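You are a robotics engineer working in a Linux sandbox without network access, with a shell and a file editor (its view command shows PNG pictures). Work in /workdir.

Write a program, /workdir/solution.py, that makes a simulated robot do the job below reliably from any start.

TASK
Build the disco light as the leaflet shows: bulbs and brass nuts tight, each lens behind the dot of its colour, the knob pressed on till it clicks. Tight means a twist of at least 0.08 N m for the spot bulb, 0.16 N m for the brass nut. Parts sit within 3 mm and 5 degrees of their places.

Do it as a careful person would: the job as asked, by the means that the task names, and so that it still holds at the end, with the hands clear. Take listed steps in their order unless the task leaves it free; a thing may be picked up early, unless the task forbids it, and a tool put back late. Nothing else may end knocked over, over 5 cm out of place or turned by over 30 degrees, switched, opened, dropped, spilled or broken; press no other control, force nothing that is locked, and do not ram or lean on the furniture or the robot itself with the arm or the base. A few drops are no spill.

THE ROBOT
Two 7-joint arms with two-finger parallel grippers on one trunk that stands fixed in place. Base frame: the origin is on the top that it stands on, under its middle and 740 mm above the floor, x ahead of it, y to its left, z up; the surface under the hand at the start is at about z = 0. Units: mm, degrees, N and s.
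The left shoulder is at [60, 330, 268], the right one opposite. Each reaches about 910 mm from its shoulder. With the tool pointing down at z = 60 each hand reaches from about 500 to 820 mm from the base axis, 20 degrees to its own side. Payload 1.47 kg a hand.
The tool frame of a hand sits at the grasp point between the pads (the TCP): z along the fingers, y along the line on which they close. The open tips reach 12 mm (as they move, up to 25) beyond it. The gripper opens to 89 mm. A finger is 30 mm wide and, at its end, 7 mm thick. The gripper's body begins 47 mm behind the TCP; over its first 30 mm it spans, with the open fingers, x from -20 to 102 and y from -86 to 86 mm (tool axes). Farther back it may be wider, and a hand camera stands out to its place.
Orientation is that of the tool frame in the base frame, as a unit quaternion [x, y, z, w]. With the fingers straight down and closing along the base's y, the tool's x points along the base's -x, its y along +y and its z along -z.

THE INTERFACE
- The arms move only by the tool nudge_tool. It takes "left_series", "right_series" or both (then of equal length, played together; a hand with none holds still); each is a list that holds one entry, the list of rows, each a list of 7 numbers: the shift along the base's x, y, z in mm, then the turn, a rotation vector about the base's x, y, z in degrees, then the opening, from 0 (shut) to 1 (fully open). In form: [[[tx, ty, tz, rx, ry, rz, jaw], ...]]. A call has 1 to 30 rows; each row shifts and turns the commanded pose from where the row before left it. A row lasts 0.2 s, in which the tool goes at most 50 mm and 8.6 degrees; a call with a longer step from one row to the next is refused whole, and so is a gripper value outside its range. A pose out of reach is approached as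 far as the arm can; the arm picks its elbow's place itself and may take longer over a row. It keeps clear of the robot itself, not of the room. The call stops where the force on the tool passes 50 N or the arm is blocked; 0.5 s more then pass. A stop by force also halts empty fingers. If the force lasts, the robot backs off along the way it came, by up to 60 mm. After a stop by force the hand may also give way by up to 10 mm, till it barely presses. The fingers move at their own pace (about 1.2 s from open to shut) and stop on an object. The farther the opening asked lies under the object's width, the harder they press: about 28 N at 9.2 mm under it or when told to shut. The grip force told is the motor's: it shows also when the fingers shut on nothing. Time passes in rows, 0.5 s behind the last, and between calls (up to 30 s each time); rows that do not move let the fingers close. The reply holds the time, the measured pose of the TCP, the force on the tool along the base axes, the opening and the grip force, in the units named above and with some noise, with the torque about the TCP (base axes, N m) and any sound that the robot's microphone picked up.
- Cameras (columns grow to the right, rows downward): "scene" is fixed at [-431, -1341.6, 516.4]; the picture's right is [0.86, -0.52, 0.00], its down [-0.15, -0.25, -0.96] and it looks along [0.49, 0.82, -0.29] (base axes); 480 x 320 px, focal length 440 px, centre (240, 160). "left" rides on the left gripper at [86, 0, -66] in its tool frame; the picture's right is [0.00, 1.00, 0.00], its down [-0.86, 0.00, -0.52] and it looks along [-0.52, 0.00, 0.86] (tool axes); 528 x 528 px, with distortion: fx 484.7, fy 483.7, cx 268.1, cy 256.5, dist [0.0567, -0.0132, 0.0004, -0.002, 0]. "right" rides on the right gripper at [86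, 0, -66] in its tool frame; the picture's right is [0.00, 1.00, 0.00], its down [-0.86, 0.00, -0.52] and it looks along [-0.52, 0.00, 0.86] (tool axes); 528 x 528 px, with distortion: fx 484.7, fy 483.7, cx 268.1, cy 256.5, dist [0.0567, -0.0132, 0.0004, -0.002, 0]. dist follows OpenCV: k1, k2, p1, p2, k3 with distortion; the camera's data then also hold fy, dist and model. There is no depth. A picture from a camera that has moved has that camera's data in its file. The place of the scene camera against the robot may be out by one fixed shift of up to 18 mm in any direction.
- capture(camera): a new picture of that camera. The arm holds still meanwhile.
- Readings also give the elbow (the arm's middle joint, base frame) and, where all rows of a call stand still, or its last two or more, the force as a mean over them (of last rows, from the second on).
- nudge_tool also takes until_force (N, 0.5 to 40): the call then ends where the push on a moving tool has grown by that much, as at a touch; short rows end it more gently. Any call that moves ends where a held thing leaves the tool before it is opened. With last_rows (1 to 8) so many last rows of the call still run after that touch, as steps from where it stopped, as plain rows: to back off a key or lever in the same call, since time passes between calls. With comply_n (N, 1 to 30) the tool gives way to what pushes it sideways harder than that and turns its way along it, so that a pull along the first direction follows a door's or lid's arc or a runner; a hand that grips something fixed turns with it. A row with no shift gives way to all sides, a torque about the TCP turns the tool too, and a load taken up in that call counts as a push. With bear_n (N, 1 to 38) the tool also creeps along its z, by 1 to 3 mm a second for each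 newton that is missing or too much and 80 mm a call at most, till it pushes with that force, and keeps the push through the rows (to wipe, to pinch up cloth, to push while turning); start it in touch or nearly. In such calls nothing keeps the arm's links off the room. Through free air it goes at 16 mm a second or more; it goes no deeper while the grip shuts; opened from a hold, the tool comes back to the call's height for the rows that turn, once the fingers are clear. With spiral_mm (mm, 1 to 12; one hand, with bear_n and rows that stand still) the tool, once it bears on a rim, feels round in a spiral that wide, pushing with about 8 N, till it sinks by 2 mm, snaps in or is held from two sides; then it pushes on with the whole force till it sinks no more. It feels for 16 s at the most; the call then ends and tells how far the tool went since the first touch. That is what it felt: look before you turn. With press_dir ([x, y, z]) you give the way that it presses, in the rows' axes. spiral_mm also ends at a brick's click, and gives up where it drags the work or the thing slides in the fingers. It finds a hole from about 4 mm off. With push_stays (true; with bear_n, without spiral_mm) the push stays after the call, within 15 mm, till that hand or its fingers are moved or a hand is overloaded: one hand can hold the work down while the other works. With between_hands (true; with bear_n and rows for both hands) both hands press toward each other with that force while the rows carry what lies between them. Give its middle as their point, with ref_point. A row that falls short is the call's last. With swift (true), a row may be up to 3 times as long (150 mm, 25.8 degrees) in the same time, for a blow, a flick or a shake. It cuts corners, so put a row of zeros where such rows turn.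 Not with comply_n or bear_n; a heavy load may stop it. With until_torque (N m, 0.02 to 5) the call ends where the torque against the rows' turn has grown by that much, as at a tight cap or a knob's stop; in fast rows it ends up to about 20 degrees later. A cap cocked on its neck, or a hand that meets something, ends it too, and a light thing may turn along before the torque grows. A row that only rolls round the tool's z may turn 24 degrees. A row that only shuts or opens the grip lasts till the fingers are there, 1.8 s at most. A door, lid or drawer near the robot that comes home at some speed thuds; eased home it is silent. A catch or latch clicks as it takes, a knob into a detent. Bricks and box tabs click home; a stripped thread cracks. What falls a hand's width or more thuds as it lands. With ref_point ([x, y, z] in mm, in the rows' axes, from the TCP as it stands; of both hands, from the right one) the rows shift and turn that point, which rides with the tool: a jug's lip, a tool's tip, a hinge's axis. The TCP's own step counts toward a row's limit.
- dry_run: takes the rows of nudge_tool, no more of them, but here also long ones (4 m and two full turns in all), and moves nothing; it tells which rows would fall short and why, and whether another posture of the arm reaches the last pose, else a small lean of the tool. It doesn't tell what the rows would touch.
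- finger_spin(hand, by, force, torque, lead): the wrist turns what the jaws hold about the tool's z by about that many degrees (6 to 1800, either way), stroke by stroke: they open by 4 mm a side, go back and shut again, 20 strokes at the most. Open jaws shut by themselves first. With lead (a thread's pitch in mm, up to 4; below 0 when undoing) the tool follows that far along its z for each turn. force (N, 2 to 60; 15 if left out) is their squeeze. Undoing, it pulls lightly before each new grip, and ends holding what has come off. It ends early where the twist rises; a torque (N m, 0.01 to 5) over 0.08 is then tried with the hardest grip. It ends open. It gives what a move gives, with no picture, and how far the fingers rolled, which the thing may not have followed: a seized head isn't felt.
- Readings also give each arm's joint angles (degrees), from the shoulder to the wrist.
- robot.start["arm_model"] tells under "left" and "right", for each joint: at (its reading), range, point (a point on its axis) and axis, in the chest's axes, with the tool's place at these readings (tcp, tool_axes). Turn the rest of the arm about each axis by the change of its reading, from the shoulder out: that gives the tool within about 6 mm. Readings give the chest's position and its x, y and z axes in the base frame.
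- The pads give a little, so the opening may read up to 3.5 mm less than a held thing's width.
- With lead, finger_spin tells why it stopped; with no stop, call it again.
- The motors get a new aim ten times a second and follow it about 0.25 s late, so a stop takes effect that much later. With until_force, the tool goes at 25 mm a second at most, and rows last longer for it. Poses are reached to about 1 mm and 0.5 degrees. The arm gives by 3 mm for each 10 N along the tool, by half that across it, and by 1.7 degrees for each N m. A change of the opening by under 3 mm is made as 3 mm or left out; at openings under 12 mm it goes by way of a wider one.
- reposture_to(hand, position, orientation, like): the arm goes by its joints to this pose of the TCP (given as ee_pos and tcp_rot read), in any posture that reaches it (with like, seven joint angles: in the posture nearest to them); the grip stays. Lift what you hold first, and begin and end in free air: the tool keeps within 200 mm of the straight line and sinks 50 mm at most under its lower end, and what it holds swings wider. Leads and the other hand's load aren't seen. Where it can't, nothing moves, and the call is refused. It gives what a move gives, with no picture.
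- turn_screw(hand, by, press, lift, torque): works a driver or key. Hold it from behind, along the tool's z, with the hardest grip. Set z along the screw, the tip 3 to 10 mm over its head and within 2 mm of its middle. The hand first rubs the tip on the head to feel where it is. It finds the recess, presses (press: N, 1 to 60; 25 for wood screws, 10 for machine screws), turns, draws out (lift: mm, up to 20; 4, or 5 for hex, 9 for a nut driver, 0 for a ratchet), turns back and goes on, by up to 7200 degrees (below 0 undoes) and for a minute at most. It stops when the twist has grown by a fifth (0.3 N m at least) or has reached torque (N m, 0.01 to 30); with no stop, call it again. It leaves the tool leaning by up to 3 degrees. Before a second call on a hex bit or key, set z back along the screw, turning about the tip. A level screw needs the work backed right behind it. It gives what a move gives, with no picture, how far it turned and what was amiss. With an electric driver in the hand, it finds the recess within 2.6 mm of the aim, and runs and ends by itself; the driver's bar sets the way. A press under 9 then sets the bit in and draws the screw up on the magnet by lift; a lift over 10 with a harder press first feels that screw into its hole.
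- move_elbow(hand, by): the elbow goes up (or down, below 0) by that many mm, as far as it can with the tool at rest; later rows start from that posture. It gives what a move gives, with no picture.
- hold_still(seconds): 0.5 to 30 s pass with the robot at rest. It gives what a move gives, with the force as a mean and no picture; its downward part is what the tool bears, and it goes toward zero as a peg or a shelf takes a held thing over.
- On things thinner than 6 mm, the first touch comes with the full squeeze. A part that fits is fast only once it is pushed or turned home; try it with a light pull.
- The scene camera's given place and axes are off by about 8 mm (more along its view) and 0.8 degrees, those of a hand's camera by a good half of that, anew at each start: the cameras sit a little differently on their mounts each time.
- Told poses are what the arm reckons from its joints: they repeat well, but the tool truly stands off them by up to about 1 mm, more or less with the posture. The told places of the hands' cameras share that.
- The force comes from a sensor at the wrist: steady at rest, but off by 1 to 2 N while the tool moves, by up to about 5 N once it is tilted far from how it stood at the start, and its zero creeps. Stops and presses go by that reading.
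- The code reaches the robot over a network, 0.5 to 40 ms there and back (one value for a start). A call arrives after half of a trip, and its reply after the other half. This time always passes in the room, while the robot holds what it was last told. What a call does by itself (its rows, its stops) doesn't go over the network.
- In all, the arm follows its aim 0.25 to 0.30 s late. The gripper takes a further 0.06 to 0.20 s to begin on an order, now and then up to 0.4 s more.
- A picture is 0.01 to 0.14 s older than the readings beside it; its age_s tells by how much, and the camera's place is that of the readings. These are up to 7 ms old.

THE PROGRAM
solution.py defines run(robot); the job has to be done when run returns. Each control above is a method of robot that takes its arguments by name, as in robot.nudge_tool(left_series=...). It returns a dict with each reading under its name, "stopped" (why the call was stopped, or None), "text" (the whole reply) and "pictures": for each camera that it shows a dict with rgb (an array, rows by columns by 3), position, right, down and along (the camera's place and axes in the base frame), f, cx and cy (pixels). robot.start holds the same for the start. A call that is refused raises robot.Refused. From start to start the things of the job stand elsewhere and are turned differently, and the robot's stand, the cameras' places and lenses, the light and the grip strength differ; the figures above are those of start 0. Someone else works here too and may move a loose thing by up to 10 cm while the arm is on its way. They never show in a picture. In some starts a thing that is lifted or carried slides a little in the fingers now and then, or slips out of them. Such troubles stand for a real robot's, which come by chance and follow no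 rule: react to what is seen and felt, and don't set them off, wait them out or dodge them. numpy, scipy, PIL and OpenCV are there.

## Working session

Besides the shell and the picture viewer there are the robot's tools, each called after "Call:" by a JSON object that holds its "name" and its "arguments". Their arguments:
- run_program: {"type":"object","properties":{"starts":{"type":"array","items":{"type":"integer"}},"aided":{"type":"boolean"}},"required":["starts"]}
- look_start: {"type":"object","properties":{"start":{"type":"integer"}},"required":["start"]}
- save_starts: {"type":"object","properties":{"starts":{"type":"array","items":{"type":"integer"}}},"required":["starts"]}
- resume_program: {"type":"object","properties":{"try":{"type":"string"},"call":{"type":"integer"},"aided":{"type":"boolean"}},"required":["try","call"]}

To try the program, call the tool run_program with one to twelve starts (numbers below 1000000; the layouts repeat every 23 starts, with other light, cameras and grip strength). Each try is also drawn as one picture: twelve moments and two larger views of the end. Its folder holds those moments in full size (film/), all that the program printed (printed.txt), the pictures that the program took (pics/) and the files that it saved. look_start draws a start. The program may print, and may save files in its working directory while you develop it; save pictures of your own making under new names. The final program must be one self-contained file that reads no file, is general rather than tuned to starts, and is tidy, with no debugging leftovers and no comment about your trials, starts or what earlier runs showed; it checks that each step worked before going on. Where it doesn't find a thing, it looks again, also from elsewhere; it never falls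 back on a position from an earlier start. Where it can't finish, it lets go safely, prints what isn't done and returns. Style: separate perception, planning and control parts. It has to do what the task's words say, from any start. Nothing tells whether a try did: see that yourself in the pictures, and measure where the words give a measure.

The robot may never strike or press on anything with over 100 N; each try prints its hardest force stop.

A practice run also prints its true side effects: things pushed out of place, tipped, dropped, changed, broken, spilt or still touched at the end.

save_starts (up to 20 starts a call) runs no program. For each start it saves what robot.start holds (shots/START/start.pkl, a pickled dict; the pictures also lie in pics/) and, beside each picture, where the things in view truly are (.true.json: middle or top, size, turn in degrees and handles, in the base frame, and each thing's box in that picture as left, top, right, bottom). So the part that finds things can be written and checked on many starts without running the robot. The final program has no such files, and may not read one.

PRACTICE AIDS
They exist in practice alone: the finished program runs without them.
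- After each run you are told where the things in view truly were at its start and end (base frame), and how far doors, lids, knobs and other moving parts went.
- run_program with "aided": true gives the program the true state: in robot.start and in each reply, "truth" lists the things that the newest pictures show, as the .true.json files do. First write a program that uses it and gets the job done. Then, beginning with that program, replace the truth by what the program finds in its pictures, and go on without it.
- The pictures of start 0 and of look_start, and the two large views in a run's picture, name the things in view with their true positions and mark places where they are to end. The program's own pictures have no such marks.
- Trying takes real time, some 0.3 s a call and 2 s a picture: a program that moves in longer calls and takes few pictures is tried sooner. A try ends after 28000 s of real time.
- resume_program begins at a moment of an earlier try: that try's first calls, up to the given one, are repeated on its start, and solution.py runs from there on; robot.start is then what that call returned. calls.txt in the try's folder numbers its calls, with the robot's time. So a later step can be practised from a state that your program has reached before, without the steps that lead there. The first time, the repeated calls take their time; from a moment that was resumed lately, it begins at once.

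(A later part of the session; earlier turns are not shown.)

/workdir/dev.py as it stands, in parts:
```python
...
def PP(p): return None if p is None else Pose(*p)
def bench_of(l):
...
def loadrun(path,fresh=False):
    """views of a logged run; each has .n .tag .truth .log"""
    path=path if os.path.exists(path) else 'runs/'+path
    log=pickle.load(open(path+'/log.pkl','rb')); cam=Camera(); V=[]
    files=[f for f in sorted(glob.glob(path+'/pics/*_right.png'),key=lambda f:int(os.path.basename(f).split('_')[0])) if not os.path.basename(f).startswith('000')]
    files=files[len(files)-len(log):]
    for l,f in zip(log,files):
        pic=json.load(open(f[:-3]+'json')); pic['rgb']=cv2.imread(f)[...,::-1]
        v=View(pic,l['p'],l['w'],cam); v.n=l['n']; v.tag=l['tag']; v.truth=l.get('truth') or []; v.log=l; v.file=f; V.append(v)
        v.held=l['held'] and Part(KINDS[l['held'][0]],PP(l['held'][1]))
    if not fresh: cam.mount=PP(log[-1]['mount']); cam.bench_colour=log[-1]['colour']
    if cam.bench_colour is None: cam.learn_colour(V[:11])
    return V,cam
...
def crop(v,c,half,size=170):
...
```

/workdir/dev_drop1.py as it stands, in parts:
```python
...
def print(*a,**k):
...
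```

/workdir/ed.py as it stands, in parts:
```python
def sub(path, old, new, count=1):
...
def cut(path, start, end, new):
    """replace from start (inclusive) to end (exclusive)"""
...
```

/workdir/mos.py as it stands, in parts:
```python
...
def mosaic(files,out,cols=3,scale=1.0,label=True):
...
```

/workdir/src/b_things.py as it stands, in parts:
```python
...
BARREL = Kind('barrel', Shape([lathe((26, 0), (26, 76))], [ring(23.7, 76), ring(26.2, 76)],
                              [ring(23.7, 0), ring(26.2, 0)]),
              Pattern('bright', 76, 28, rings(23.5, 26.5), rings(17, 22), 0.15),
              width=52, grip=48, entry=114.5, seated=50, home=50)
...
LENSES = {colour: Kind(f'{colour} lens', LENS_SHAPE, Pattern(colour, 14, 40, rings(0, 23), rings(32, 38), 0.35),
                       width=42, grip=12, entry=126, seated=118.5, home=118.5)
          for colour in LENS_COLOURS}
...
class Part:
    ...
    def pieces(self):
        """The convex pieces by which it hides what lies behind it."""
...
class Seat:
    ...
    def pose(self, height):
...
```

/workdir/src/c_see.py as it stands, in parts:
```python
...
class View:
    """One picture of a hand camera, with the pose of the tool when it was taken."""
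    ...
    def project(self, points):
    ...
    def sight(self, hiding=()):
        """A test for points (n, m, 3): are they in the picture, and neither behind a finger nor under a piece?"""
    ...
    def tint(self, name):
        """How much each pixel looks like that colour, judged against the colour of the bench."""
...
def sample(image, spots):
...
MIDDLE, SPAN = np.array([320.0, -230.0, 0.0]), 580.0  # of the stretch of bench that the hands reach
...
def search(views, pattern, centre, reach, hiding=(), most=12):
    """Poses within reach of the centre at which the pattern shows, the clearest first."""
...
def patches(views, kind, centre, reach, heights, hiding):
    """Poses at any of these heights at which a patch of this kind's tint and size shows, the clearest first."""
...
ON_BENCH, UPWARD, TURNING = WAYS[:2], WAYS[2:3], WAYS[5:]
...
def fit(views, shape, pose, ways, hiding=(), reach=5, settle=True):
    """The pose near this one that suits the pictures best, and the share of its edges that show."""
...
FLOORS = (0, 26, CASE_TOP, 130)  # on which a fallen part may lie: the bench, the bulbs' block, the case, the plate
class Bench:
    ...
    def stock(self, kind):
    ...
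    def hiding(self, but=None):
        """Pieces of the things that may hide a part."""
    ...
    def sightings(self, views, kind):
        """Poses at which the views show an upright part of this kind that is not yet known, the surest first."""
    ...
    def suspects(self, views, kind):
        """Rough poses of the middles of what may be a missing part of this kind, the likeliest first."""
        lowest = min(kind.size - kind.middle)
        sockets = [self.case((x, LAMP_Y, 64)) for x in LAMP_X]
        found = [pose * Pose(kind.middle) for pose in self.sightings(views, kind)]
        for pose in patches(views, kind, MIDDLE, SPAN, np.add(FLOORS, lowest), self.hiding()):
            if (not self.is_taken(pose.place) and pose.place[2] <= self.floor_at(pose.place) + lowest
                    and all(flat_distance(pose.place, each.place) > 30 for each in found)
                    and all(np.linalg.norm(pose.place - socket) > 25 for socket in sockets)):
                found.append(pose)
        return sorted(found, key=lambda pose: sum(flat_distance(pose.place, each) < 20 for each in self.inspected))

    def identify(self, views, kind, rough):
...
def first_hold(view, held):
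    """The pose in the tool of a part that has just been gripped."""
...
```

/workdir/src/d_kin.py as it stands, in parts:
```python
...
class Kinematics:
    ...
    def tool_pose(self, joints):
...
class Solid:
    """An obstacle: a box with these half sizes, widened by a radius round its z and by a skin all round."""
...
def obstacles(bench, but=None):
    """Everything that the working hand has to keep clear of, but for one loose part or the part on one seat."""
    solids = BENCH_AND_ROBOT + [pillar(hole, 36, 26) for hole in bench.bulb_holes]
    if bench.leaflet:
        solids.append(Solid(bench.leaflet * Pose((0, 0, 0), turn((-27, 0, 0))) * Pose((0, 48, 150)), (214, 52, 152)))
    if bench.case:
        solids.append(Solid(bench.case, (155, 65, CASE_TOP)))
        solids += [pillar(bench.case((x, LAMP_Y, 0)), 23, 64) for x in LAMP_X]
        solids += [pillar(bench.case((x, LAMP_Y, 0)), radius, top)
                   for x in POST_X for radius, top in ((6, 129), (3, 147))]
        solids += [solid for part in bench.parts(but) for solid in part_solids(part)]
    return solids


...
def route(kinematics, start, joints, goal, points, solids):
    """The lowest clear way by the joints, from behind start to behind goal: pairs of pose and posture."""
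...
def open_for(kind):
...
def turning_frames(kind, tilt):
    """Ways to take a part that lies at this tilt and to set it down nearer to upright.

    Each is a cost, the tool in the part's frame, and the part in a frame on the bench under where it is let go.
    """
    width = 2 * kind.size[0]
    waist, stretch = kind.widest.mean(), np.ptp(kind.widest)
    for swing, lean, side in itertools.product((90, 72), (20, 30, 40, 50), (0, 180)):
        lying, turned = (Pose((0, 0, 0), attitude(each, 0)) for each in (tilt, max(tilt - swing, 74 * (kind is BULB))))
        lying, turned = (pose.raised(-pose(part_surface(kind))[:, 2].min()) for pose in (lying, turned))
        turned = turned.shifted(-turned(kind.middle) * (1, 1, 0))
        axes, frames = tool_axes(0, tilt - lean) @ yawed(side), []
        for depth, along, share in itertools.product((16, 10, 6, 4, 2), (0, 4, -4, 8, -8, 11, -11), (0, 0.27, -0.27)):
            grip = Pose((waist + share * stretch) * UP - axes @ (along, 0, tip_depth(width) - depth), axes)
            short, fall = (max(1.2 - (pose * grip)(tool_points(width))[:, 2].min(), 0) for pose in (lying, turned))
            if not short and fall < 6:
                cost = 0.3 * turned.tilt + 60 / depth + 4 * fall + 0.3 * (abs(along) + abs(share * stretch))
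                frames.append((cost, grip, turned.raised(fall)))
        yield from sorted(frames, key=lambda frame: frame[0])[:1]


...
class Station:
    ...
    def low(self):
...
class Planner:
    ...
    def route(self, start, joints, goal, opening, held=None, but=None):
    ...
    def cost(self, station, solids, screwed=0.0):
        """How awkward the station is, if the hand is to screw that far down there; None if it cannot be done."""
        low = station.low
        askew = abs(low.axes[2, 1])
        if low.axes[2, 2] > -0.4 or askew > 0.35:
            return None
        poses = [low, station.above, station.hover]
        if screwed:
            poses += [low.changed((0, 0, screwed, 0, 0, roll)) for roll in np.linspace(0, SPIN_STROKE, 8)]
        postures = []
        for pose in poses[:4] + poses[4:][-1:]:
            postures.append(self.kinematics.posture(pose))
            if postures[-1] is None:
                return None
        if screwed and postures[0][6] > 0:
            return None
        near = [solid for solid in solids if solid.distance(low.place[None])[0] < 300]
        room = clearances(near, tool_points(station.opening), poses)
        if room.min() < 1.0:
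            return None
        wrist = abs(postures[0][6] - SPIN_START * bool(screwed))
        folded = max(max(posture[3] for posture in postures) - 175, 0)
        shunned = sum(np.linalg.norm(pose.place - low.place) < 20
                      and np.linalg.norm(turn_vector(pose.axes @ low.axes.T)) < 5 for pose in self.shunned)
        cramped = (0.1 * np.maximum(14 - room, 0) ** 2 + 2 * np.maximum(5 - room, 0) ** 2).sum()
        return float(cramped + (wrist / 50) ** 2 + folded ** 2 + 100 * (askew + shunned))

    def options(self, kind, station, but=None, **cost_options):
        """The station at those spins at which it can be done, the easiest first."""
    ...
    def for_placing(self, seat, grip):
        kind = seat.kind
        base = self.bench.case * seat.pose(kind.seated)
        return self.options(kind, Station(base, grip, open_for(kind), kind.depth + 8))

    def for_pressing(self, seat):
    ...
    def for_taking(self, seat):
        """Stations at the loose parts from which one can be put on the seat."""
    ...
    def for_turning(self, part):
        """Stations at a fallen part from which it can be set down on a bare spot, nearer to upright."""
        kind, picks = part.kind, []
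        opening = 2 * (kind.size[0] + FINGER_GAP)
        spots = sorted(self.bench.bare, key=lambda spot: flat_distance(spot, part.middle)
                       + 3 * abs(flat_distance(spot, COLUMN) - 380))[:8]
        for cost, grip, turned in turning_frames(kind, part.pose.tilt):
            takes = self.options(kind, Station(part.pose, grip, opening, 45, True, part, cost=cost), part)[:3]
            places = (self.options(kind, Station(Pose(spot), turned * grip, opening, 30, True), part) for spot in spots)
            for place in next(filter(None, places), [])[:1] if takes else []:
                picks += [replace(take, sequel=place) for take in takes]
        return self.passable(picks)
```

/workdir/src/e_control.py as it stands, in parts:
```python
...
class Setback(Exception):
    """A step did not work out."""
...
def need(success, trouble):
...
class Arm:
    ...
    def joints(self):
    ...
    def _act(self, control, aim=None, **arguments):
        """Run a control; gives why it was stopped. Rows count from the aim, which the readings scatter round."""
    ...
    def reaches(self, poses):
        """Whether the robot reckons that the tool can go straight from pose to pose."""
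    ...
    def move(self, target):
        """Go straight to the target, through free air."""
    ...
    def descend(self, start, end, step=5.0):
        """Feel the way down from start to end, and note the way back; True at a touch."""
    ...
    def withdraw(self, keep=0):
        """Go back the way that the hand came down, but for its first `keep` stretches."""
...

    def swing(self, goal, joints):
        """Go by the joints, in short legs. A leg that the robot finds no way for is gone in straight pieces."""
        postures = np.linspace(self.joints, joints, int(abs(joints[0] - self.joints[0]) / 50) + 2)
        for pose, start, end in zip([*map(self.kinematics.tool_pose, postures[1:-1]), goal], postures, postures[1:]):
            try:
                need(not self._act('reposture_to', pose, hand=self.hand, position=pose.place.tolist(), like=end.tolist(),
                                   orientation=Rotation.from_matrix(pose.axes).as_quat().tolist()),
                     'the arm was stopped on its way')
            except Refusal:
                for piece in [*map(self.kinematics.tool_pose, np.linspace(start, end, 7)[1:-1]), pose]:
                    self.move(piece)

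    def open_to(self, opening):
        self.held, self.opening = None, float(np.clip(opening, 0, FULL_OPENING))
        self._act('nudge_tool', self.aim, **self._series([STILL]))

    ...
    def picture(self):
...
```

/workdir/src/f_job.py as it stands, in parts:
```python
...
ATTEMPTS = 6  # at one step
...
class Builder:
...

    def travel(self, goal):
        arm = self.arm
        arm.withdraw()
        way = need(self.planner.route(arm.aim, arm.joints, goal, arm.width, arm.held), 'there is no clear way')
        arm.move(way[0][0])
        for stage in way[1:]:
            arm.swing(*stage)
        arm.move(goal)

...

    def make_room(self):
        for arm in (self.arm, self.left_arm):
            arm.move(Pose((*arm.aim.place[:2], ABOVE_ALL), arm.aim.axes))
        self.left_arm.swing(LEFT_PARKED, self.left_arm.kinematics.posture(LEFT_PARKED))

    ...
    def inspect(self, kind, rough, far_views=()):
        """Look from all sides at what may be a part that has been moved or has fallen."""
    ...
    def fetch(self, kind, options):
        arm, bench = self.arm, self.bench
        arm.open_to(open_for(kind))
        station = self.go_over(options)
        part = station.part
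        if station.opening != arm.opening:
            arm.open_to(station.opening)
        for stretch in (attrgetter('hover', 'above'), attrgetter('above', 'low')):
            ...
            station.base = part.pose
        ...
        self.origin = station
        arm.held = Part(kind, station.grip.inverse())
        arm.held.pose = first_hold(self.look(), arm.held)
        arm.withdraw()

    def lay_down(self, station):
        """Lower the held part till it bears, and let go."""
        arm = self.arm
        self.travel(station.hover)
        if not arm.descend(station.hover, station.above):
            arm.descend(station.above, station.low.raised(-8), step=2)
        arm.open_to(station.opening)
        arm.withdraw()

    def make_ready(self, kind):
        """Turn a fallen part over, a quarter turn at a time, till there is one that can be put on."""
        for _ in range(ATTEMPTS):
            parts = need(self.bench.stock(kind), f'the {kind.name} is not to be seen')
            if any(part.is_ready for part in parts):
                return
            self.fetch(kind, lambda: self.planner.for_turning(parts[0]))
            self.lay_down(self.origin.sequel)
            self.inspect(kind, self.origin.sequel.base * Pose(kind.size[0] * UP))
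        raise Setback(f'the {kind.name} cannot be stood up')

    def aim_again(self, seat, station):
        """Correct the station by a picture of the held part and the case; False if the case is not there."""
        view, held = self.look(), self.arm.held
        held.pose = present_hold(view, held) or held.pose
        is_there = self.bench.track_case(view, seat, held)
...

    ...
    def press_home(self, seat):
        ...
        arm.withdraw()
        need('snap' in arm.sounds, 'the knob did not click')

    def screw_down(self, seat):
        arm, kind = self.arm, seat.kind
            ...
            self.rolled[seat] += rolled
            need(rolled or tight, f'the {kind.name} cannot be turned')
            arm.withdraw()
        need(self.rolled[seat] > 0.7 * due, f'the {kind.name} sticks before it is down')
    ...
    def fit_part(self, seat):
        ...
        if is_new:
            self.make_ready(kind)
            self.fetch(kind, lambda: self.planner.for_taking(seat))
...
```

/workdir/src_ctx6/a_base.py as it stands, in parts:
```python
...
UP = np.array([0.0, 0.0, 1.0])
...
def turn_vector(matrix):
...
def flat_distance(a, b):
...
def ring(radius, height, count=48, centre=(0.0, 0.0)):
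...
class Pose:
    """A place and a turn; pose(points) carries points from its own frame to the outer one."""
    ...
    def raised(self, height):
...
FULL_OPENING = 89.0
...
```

```bash
cd /workdir && grep -v "^!" runs/032_start31/printed.txt | cut -c1-150 | head -30; sed -n '/^54[3-9] /,/^56[1-2] /p' runs/032_start31/spy.txt | cut -c1-200 | head -40; sed -n '/^10[4-9] /p' runs/032_start29/spy.txt | cut -c1-260
```

```text
DROP bulb fetch>withdraw call 190 at [122.1  97.1 144.9] None
   SETBACK ('the bulb slipped out of the fingers',) _build>fetch>withdraw>move call 191
   inspect bulb [122.  98.  49.] 6 views: z 38 tilt 0 (0) off 1.1
DROP green lens put_on>go_over>travel>swing call 410 at [ 305.5 -244.8  254.3] None
   SETBACK ('the green lens slipped out of the fingers',) _build>put_on>go_over>travel>swing call 411
   SETBACK ('the front plate slipped out of the fingers',) _build>fetch>withdraw>move call 478
   inspect front plate [322. 104.  16.] 17 views: z 16 tilt 0 (0) off 0.5
   hold front plate call 555 [-0.49  0.    0.87 -0.   -1.8   0.  ]
   SETBACK ('the front plate does not go on',) _build>put_on call 559
   inspect front plate [323. 105.  16.] 17 views: z 16 tilt 0 (0) off 1.3
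   hold front plate call 640 [-0.44  0.    0.84 -0.   -1.67 -0.  ]
   SETBACK ('the front plate does not go on',) _build>put_on call 644
   inspect front plate [323. 105.  16.] 17 views: z 16 tilt 0 (0) off 0.9
   hold front plate call 727 [ 0.09  0.    0.4   0.   -1.63 -0.  ]
   SETBACK ('the front plate does not go on',) _build>put_on call 731
   inspect front plate [323. 105.  16.] 17 views: z 16 tilt 0 (0) off 0.5
   SETBACK ('the nut slipped out of the fingers',) _build>fetch>withdraw>move call 889
   inspect nut [ 202. -504.    8.] 6 views: z 7 tilt 179 (180) off 1.0
   hard nut _build>make_ready>fetch      station [ 199.26 -504.52   15.23] lean 139 spin 0 cost 97
   inspect nut [ 240. -660.   12.] 6 views: z 12 tilt 89 (90) off 1.2
   hard nut _build>make_ready>fetch      station [ 224.4  -655.29   11.75] lean 39 spin 0 cost 51
   inspect nut [ 240. -660.   12.] 6 views: z 8 tilt 0 (0) off 0.7
DROP nut put_on>go_over>travel>swing call 1015 at [ 332.  -479.7  230.6] None
   SETBACK ('the nut slipped out of the fingers',) _build>put_on>go_over>travel>swing call 1016
   inspect nut [ 331. -523.    8.] 6 views: z 8 tilt 0 (0) off 1.0
end cpu 622 pictures 274
543 t=1069.9 nudge _build>put_on>descend>move p=[306.6, -242.7, 256.5] F=[0.3, 0.5, -0.7] w=58.0 g=27.8 q=[20, -44, 0, 149, 0, 75, -82]  
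544 t=1074.1 nudge _build>put_on>descend>feel p=[306.6, -243.1, 171.6] F=[0.7, 0.3, -0.7] w=58.0 g=27.9 q=[20, -40, 0, 161, 0, 60, -81]  
545 capture _build>put_on>aim_again>look
     held off [-0.16  0.41  0.32] tilt 0 vs 0
     hold [ 0.    0.   -0.05 -0.   -0.    0.  ]
546 t=1075.1 nudge _build>put_on>set_down>descend>move p=[306.6, -243.2, 171.6] F=[1.0, 0.5, -1.2] w=58.0 g=27.7 q=[20, -40, 0, 161, 0, 60, -81]  
547 t=1076.3 nudge _build>put_on>set_down>descend>feel p=[307.1, -243.0, 171.4] F=[0.5, 0.1, 1.0] w=58.0 g=27.7 q=[20, -40, 0, 161, -1, 59, -81]  stopped in row 3 (right hand): the force on the tool c
548 t=1093.5 nudge _build>put_on>set_down>seek_hole p=[305.9, -243.3, 170.9] F=[2.1, 0.4, 7.6] w=58.0 g=27.5 q=[20, -41, -1, 161, -1, 59, -80]  
549 t=1094.2 nudge _build>put_on>withdraw>move p=[305.5, -243.5, 170.9] F=[1.6, 0.2, 5.8] w=58.0 g=28.1 q=[21, -41, -1, 161, -1, 59, -81]  
550 capture _build>put_on>aim_again>look
     held off [-0.59 -0.69 -0.43] tilt 1 vs 0
     hold [ 0.   -0.    0.05 -0.    0.    0.  ]
551 t=1095.2 nudge _build>put_on>set_down>descend>move p=[306.2, -243.8, 171.0] F=[0.9, 0.7, 6.4] w=58.0 g=28.3 q=[21, -40, -2, 161, -1, 59, -82]  
552 t=1096.4 nudge _build>put_on>set_down>descend>feel p=[305.6, -243.6, 170.1] F=[1.0, 0.2, -0.4] w=58.0 g=27.4 q=[21, -40, -2, 161, -1, 60, -82]  stopped in row 3 (right hand): the force on the tool
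553 t=1113.6 nudge _build>put_on>set_down>seek_hole p=[301.5, -238.9, 169.0] F=[0.7, 0.0, 6.1] w=58.0 g=28.0 q=[21, -41, 0, 162, -1, 59, -79]  
554 t=1114.4 nudge _build>put_on>withdraw>move p=[301.6, -239.4, 169.4] F=[0.7, 0.7, 3.2] w=58.0 g=27.6 q=[21, -41, 0, 161, -1, 60, -79]  
555 capture _build>put_on>aim_again>look
     held off [-0.72  0.29  0.13] tilt 3 vs 1
     hold [-0.49  0.    0.87 -0.   -1.8   0.  ]
556 t=1115.3 nudge _build>put_on>set_down>descend>move p=[307.3, -245.6, 170.5] F=[0.3, 1.9, 5.5] w=58.0 g=28.1 q=[21, -40, -3, 161, 0, 59, -82]  
557 t=1116.5 nudge _build>put_on>set_down>descend>feel p=[306.8, -245.7, 170.0] F=[0.3, 0.4, -0.3] w=58.0 g=27.9 q=[21, -40, -4, 161, 0, 59, -82]  stopped in row 3 (right hand): the force on the tool 
558 t=1133.7 nudge _build>put_on>set_down>seek_hole p=[311.5, -240.7, 169.5] F=[-0.4, -1.0, 6.1] w=58.0 g=28.0 q=[22, -39, -3, 160, 0, 58, -82]  
559 t=1134.4 nudge _build>put_on>withdraw>move p=[311.8, -240.8, 169.5] F=[-0.3, -0.2, 5.1] w=58.0 g=28.2 q=[22, -38, -3, 160, 0, 58, -82]  
   SETBACK ('the front plate does not go on',) _build>put_on call 559
560 t=1135.6 nudge _build>free_hand>lay_down>travel>withdraw>move p=[310.3, -241.4, 251.8] F=[0.9, 0.0, -0.5] w=58.0 g=28.5 q=[22, -43, -3, 149, 0, 74, -82]  
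561 t=1138.3 repos _build>free_hand>lay_down>travel>swing p=[323.7, 102.8, 145.7] F=[0.7, 0.2, -0.6] w=58.0 g=27.7 q=[56, 12, 2, 116, 0, 52, -34]  
104 dry _build>make_ready>fetch>go_over>reaches every row is in reach
105 capture _build>make_ready>fetch>look
106 t=212.6 nudge _build>make_ready>fetch>descend>move p=[102.7, -530.7, 142.1] F=[-0.4, 0.4, -0.6] w=30.8 g=0.0 q=[-115, -41, -3, 171, 36, 73, 47]  
107 t=217.2 nudge _build>make_ready>fetch>descend>feel p=[157.5, -533.2, 77.5] F=[-0.7, 0.5, -1.0] w=30.8 g=0.1 q=[-117, -32, 22, 176, 63, 61, 37]  
108 capture _build>make_ready>fetch>look
109 t=218.4 nudge _build>make_ready>fetch>descend>feel p=[163.4, -533.0, 69.3] F=[-0.4, 0.2, -0.7] w=30.8 g=0.0 q=[-115, -29, 22, 176, 65, 58, 36]  
```

View /workdir/runs/032_start27/film.png

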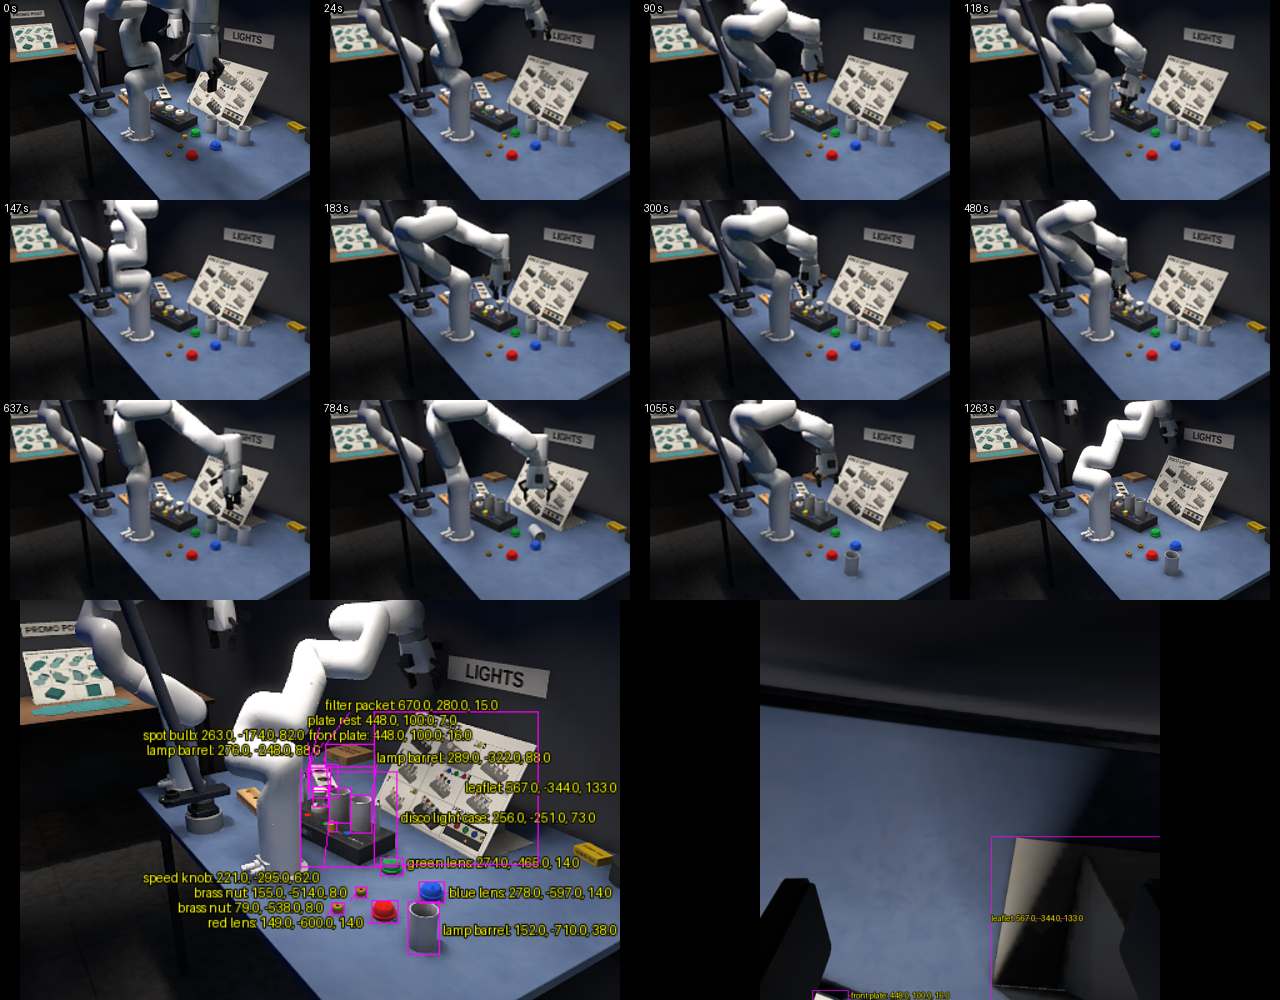

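```bash
cd /workdir && cat > t18.py <<'E'
exec(open('dev.py').read())
runs={}
for r in sorted(glob.glob('runs/0[23][0-9]_start*')):
    if os.path.exists(r+'/log.pkl') and int(r[5:8])>=27 and int(r[5:8])!=28: runs[int(r.split('start')[1])%23]=r
print(sorted(runs))
ims=[]
for k in sorted(runs):
    V,cam=loadrun(runs[k]); L=PP(V[-1].log['leaflet']); C=PP(V[-1].log['case'])
    x,y=np.meshgrid(np.arange(-800,800,5.),np.arange(400,-800,-5.)); P=L(np.dstack([x,y,0*x]))
    tot=np.zeros((*x.shape,3),'f4'); cnt=np.zeros(x.shape,'f4')
    for v in V[:11]:
        s=v.sight()(P); tot+=s[...,None]*sample(v.rgb,v.project(P)); cnt+=s
    im=(255*(tot/np.maximum(cnt,1)[...,None]/255)**0.7).astype('u1')[...,::-1].copy(); im[cnt==0]=(60,0,60)
    for yy in (0,100,200,300): cv2.line(im,(0,(400-yy)//5),(320,(400-yy)//5),(0,255,255),1)
    cv2.putText(im,f'{k} L{L.yaw:.0f} C{C.yaw:.0f}',(2,235),0,0.45,(255,255,255),1); ims.append(im)
mosaic(ims,'v/a.png',4,1)
E
OMP_NUM_THREADS=1 python3 t18.py
```

```text
[0, 1, 2, 3, 4, 5, 6, 7, 8, 9, 10, 11, 12, 13, 14, 15, 16, 18, 20]
```

View /workdir/v/a.png

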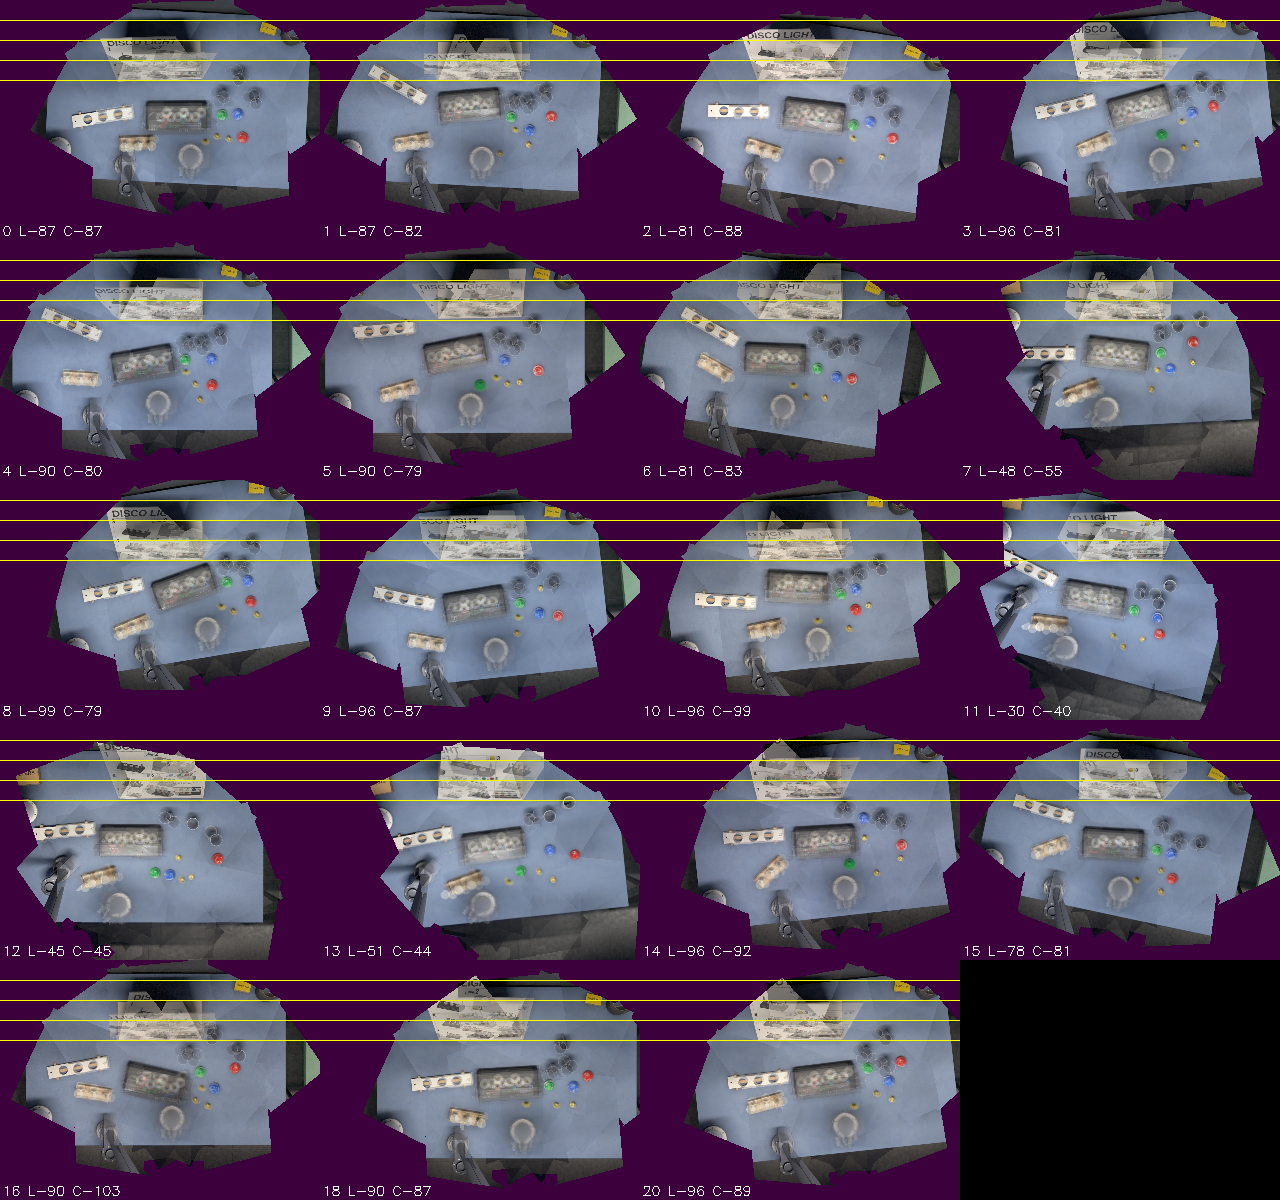

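```bash
cd /workdir && cat > t19.py <<'E'
exec(open('dev.py').read())
V,cam=loadrun('032_start27'); cam.is_calibrated=True
S=[v for v in V if 397<v.n<430 and v.tag.endswith('survey>look_from>look')][:11]; b=bench_of(S[0].log)
print([v.n for v in S],[p.kind.name for p in b.loose])
print([(round(s,2),p.place) for s,p in search(S,BARREL.pattern,MIDDLE,SPAN)])
print([p.place for p in b.sightings(S,BARREL)])
c=np.array([152,-710,0.]); ims=[]
print(fit(S,BARREL.standing,Pose(c),[ON_BENCH],b.hiding())[1])
ims+=[crop(v,c+38*UP,70,200) for v in S if v.sight()((c+38*UP)[None,None]).all()]
C=[v for v in V if 370<v.n<397 and 'inspect' in v.tag][-6:]
ims+=[crop(v,c+38*UP,70,200) for v in C]
V,cam=loadrun('032_start31'); c=np.array([305,-244,135.])
S=[v for v in V if 411<v.n<470]
ims+=[crop(v,c,60,200) for v in S if v.sight()(c[None,None]).all()][:6]
print([(v.n,t['centre'],t['tilt']) for v in V if v.n>411 for t in v.truth if t['name']=='green lens'][::12])
ims+=[crop(v,c,60,200) for v in V if v.n>735 and v.sight()(c[None,None]).all()][:30:5]
mosaic(ims,'v/a.png',6,1)
E
OMP_NUM_THREADS=1 python3 t19.py
```

```text
Traceback (most recent call last):
  File "/workdir/t19.py", line 3, in <module>
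    S=[v for v in V if 397<v.n<430 and v.tag.endswith('survey>look_from>look')][:11]; b=bench_of(S[0].log)
                                                                                                 ~^^^
IndexError: list index out of range
```

View /workdir/v/a.png

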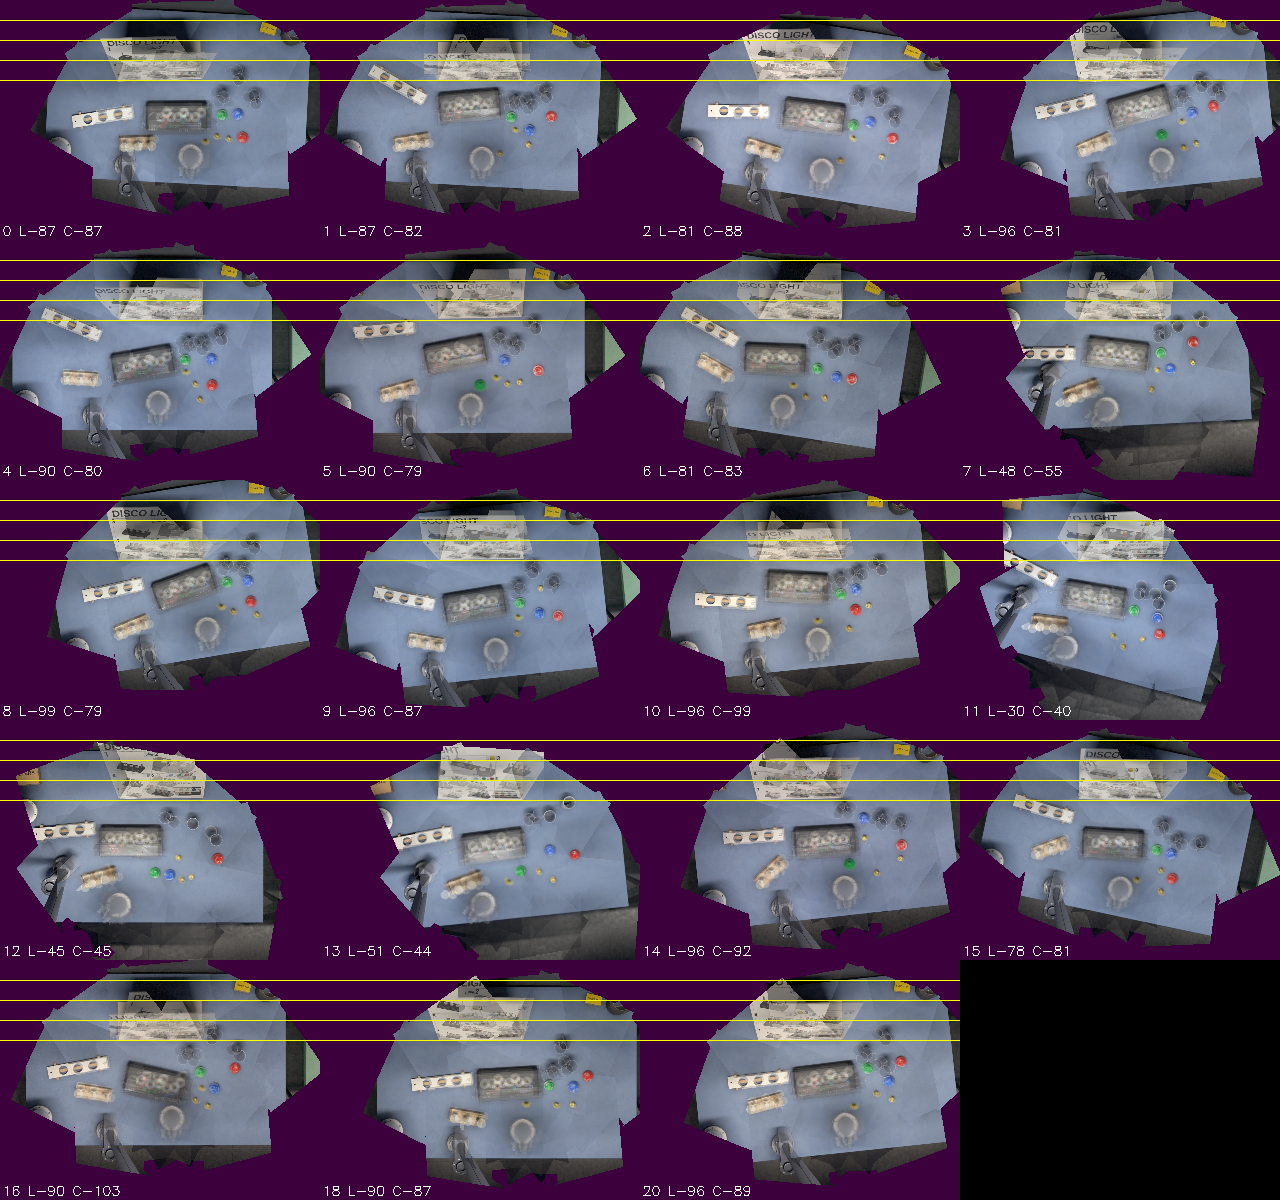

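```bash
cd /workdir && sed -i "s/v.tag.endswith('survey>look_from>look')/'inspect' not in v.tag/" t19.py && OMP_NUM_THREADS=1 python3 t19.py
```

```text
[399, 401, 403, 405, 408, 410, 412, 415, 418, 420, 423] ['blue lens', 'green lens', 'red lens', 'front plate', 'nut', 'nut']
[(0.57, array([ 152., -710.,    0.])), (0.32, array([-28., 156.,   0.])), (0.18, array([474., 150.,   0.])), (0.18, array([ 586., -154.,    0.])), (0.18, array([ 654., -290.,    0.])), (0.17, array([ -8., 202.,   0.])), (0.17, array([-18., 178.,   0.])), (0.17, array([ 606., -208.,    0.])), (0.17, array([480., 320.,   0.])), (0.17, array([ 632., -210.,    0.])), (0.16, array([ 574., -232.,    0.])), (0.16, array([538., 178.,   0.]))]
[array([ 151.27, -710.17,    0.  ])]
0.9536842105263158
[(416, [312.0, -270.0, 140.0], 11), (446, [312.0, -270.0, 140.0], 11), (494, [312.0, -270.0, 140.0], 11), (528, [312.0, -270.0, 140.0], 11), (582, [315.0, -270.0, 140.0], 11), (613, [315.0, -270.0, 140.0], 11), (667, [320.0, -272.0, 140.0], 10), (700, [320.0, -272.0, 140.0], 10), (756, [383.0, -266.0, 14.0], 180), (787, [383.0, -266.0, 14.0], 180), (874, [383.0, -266.0, 14.0], 180), (912, [383.0, -266.0, 14.0], 180), (953, [383.0, -266.0, 14.0], 180), (996, [383.0, -266.0, 14.0], 180), (1033, [383.0, -266.0, 14.0], 180), (1059, [383.0, -266.0, 14.0], 180)]
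```

View /workdir/v/a.png

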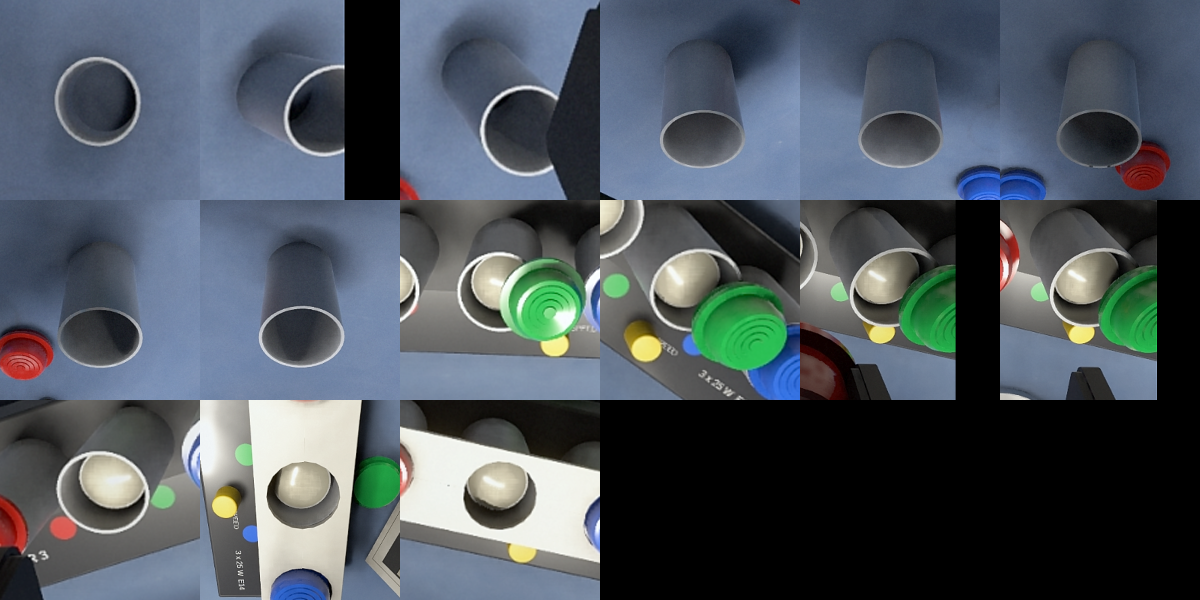

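```bash
cd /workdir && cat > t20.py <<'E'
exec(open('dev.py').read())
def stat(views,part,hiding):
    pts=part.pose(ring(17,18))[None]
    seen=np.vstack([v.sight(hiding)(pts) for v in views]); t=np.vstack([sample(v.tint(part.kind.pattern.tint),v.project(pts)) for v in views])
    m=((t*seen).sum(0)/np.maximum(seen.sum(0),1))[seen.any(0)]
    return np.round(np.percentile(m,[10,25,50]),2) if len(m) else None
out=[]
for r in sorted(glob.glob('runs/027_*')+glob.glob('runs/029_*')+glob.glob('runs/032_*')):
    V,cam=loadrun(r)
    for v in V:
        if v.tag in('look','_build>look') and 'lens' in v.log['seat'][0]:
            b=bench_of(v.log); seat=[s for s in b.fitted if s.kind.name==v.log['seat'][0]][0]
            out.append((stat([v],Part(seat.kind,b.case*b.fitted[seat]),b.hiding(but=seat)),r[5:],seat.kind.name))
out.sort(key=lambda o:o[0][1]); print(len(out)); [print(*o) for o in out[:8]]
V,cam=loadrun('032_start31'); S=[v for v in V if v.n>411][:11]; b=bench_of(S[0].log)
for c,x in (('green',0),('blue',75)):
    print(c,stat(S,Part(LENSES[c],b.case*Pose((x,20,118.5))),b.hiding(but=[s for s in b.fitted if s.kind is LENSES['blue']][0] if c=='blue' else None)))
E
OMP_NUM_THREADS=1 python3 t20.py
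```

```text
0
green [0. 0. 0.]
blue [0.14 0.37 0.5 ]
```

```bash
cd /workdir && sed -i "s/v.tag in('look','_build>look')/v.tag in('','_build')/" t20.py && OMP_NUM_THREADS=1 python3 t20.py
```

```text
47
[0. 0. 0.] 027_start10 blue lens
[0.   0.   0.21] 027_start10 green lens
[0.   0.   0.62] 027_start10 red lens
[0. 0. 0.] 027_start12 blue lens
[0.   0.   0.52] 027_start12 green lens
[0. 0. 0.] 027_start12 red lens
[0. 0. 0.] 027_start13 blue lens
[0.   0.   0.54] 027_start13 red lens
green [0. 0. 0.]
blue [0.14 0.37 0.5 ]
```

```bash
cd /workdir && cat >> t20.py <<'E'
print([(o[0].tolist()) for o in out[8:]])
ims=[]
for r in ('027_start10','027_start12','027_start13','032_start33','032_start38'):
    V,cam=loadrun(r)
    for v in V:
        if v.tag in('','_build') and 'lens' in v.log['seat'][0]:
            b=bench_of(v.log); seat=[s for s in b.fitted if s.kind.name==v.log['seat'][0]][0]; c=(b.case*b.fitted[seat])(18*UP)
            ims.append(crop(v,c,45,150))
mosaic(ims,'v/a.png',6,1)
E
OMP_NUM_THREADS=1 python3 t20.py | tail -1
```

```text
[[0.0, 0.0, 0.0], [0.0, 0.0, 1.0], [0.0, 0.0, 0.0], [0.0, 0.0, 0.82], [0.0, 0.0, 0.43], [0.0, 0.0, 1.0], [0.0, 0.0, 0.56], [0.0, 0.0, 0.0], [0.0, 0.0, 0.06], [0.0, 0.0, 0.0], [0.0, 0.0, 0.97], [0.0, 0.0, 0.87], [0.0, 0.0, 0.0], [0.0, 0.0, 0.05], [0.0, 0.0, 0.96], [0.0, 0.0, 0.11], [0.0, 0.0, 0.0], [0.0, 0.0, 0.4], [0.0, 0.0, 0.6], [0.0, 0.0, 0.0], [0.0, 0.0, 0.69], [0.0, 0.0, 0.0], [0.0, 0.0, 0.95], [0.0, 0.0, 0.0], [0.0, 0.0, 0.39], [0.0, 0.0, 0.0], [0.0, 0.0, 0.0], [0.0, 0.0, 0.87], [0.0, 0.0, 0.0], [0.0, 0.0, 0.0], [0.0, 0.0, 0.87], [0.0, 0.02, 0.99], [0.0, 0.05, 0.93], [0.0, 0.06, 0.64], [0.0, 0.24, 1.0], [0.0, 0.32, 1.0], [0.0, 0.42, 1.0], [0.82, 1.0, 1.0], [0.37, 1.0, 1.0]]
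```

View /workdir/v/a.png

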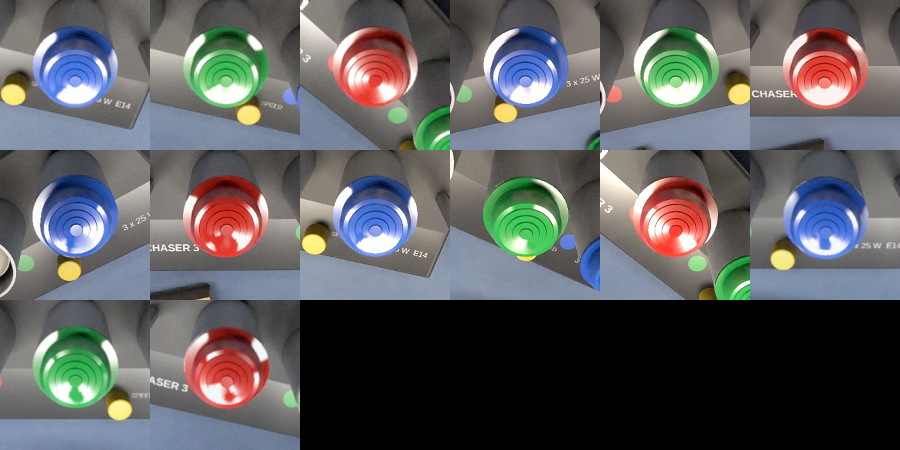

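```bash
cd /workdir && cat > e1.py <<'E'
from ed import *
f='src/c_see.py'
sub(f,'''        kind = seat.kind
        fits = [fit(views, kind.standing, self.case * seat.pose(height)''','''        kind = seat.kind
        if kind in LENSES.values() and seat not in self.fitted:  # one that has fallen near its barrel looks too alike
            return
        fits = [fit(views, kind.standing, self.case * seat.pose(height)''')
sub(f,'''        found = [pose * Pose(kind.middle) for pose in self.sightings(views, kind)]
        for pose in patches(views, kind, MIDDLE, SPAN, np.add(FLOORS, lowest), self.hiding()):
''','''        found = [pose * Pose(kind.middle) for pose in self.sightings(views, kind)]
        for pose in sorted(patches(views, kind, MIDDLE, SPAN, np.add(FLOORS, lowest), self.hiding()),
                           key=lambda pose: sum(flat_distance(pose.place, each) < 20 for each in self.inspected)):
''')
sub(f,'''        return sorted(found, key=lambda pose: sum(flat_distance(pose.place, each) < 20 for each in self.inspected))
''','''        return found
''')
f='src/d_kin.py'
sub(f,'''(214, 52, 152)))
''','''(214, 52, 152)))
        solids.append(Solid(bench.leaflet * Pose((0, 370, 0)), (2000, 200, 2000)))  # the wall behind it
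''')
sub(f,'''    for swing, lean, side in itertools.product((90, 72), (20, 30, 40, 50), (0, 180)):
''','''    for (swing, lean), side in itertools.product([*itertools.product((90, 72), (20, 30, 40, 50)), (0, 0)], (0, 180)):
''')
sub(f,'''                cost = 0.3 * turned.tilt + 60 / depth + 4 * fall + 0.3 * (abs(along) + abs(share * stretch))
''','''                cost = turned.tilt + 60 / depth + 4 * fall + 0.3 * (abs(along) + abs(share * stretch))
''')
sub(f,'''        shunned = sum(np.linalg.norm(pose.place - low.place) < 20
                      and np.linalg.norm(turn_vector(pose.axes @ low.axes.T)) < 5 for pose in self.shunned)
''','''        shunned = sum(np.exp(-np.linalg.norm(turn_vector(pose.axes @ low.axes.T)) / 20)
                      for pose in self.shunned if np.linalg.norm(pose.place - low.place) < 25)
''')
sub(f,'''        """Stations at a fallen part from which it can be set down on a bare spot, nearer to upright."""''',
 '''        """Stations at a part from which it can be set down on a bare spot, nearer to upright if it has fallen."""''')
f='src/e_control.py'
cut(f,'    def swing(self','    def open_to','''    def _reposture(self, pose, joints):
        return self._act('reposture_to', pose, hand=self.hand, position=pose.place.tolist(), like=joints.tolist(),
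                         orientation=Rotation.from_matrix(pose.axes).as_quat().tolist())

    def swing(self, goal, joints):
        """Go by the joints, in short legs. A leg that the robot finds no way for is gone in straight pieces."""
        postures = np.linspace(self.joints, joints, int(abs(joints[0] - self.joints[0]) / 50) + 2)
        for pose, start, end in zip([*map(self.kinematics.tool_pose, postures[1:-1]), goal], postures, postures[1:]):
            try:
                stopped = self._reposture(pose, end)
            except Refusal:
                for piece in [*map(self.kinematics.tool_pose, np.linspace(start, end, 7)[1:-1]), pose]:
                    self.move(piece)
                continue
            if stopped:
                self._reposture(self.kinematics.tool_pose(start), start)
                raise Setback('the arm was stopped on its way')

''')
f='src/f_job.py'
cut(f,'    def travel(self','    def make_room','''    def way_to(self, goal):
        arm = self.arm
        return self.planner.route(arm.aim, arm.joints, goal, arm.width, arm.held)

    def travel(self, goal):
        arm = self.arm
        arm.withdraw()
        way = need(self.way_to(goal), 'there is no clear way')
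        arm.move(way[0][0])
        for stage in way[1:]:
            arm.swing(*stage)
        arm.move(goal)

    def go_over(self, options):
        """Travel to the easiest of the stations that options() lists. It is shunned from now on, unless it is left."""
        for _ in range(ATTEMPTS):
            station = need(next((each for each in options() if self.way_to(each.hover)), None),
                           'the hand cannot get there')
            self.planner.shunned.append(station.low)
            self.travel(station.hover)
            if self.arm.reaches([station.above, station.low]):
                return station
        raise Setback('the arm does not reach there')

    def leave(self):
        """Go back up from a station at which the work has gone well."""
        self.planner.shunned.pop()
        self.arm.withdraw()

    def look(self):
        return View(self.arm.picture(), self.arm.pose.place, self.arm.width, self.camera)

    def look_from(self, poses):
        views = []
        for pose in filter(self.way_to, poses):
            self.travel(pose)
            if self.arm.opening < FULL_OPENING:
                self.arm.open_to(FULL_OPENING)
            views.append(self.look())
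        return views

''')
sub(f,'''        arm.held.pose = first_hold(self.look(), arm.held)
        arm.withdraw()
''','''        arm.held.pose = first_hold(self.look(), arm.held)
        self.leave()
''')
cut(f,'    def lay_down(self','    def aim_again','''    def lay_down(self, station):
        """Lower the held part till it bears, and let go; gives the pose of its middle."""
        arm = self.arm
        self.travel(station.hover)
        if not arm.descend(station.hover, station.above):
            arm.descend(station.above, station.low.raised(-8), step=2)
        middle = arm.pose * arm.held.pose * Pose(arm.held.kind.middle)
        arm.open_to(station.opening)
        arm.withdraw()
        return middle

    def make_ready(self, seat):
        """Turn a fallen part over, or bring one out into the open, till one grip can take it to the seat."""
        kind = seat.kind
        for _ in range(ATTEMPTS):
            parts = need(self.bench.stock(kind), f'the {kind.name} is not to be seen')
            if any(self.planner.for_taking(seat)):
                return
            need(kind.is_round, f'the {kind.name} is out of reach')
            self.fetch(kind, lambda: self.planner.for_turning(parts[0]))
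            self.inspect(kind, self.lay_down(self.origin.sequel))
        raise Setback(f'the {kind.name} cannot be stood up')

''')
sub(f,'''        arm.open_to(open_for(kind))
        arm.withdraw()

    # ---- Making''','''        arm.open_to(open_for(kind))
        self.leave()

    # ---- Making''')
sub(f,'''        arm.withdraw()
        need('snap' in arm.sounds, 'the knob did not click')
''','''        need('snap' in arm.sounds, 'the knob did not click')
        self.leave()
''')
sub(f,'''cannot be turned')
            arm.withdraw()''','''cannot be turned')
            self.leave()''')
sub(f,'self.make_ready(kind)','self.make_ready(seat)')
E
python3 e1.py; sed -n '/def free_hand/,/def build/p' src/f_job.py
```

```text
    def free_hand(self):
        arm = self.arm
        if arm.held:
            self.lay_down(self.origin)
        elif arm.way_out:
            arm.open_to(max(arm.opening, open_for(self.todo[0].kind)))
        arm.withdraw()

    def build(self):
```

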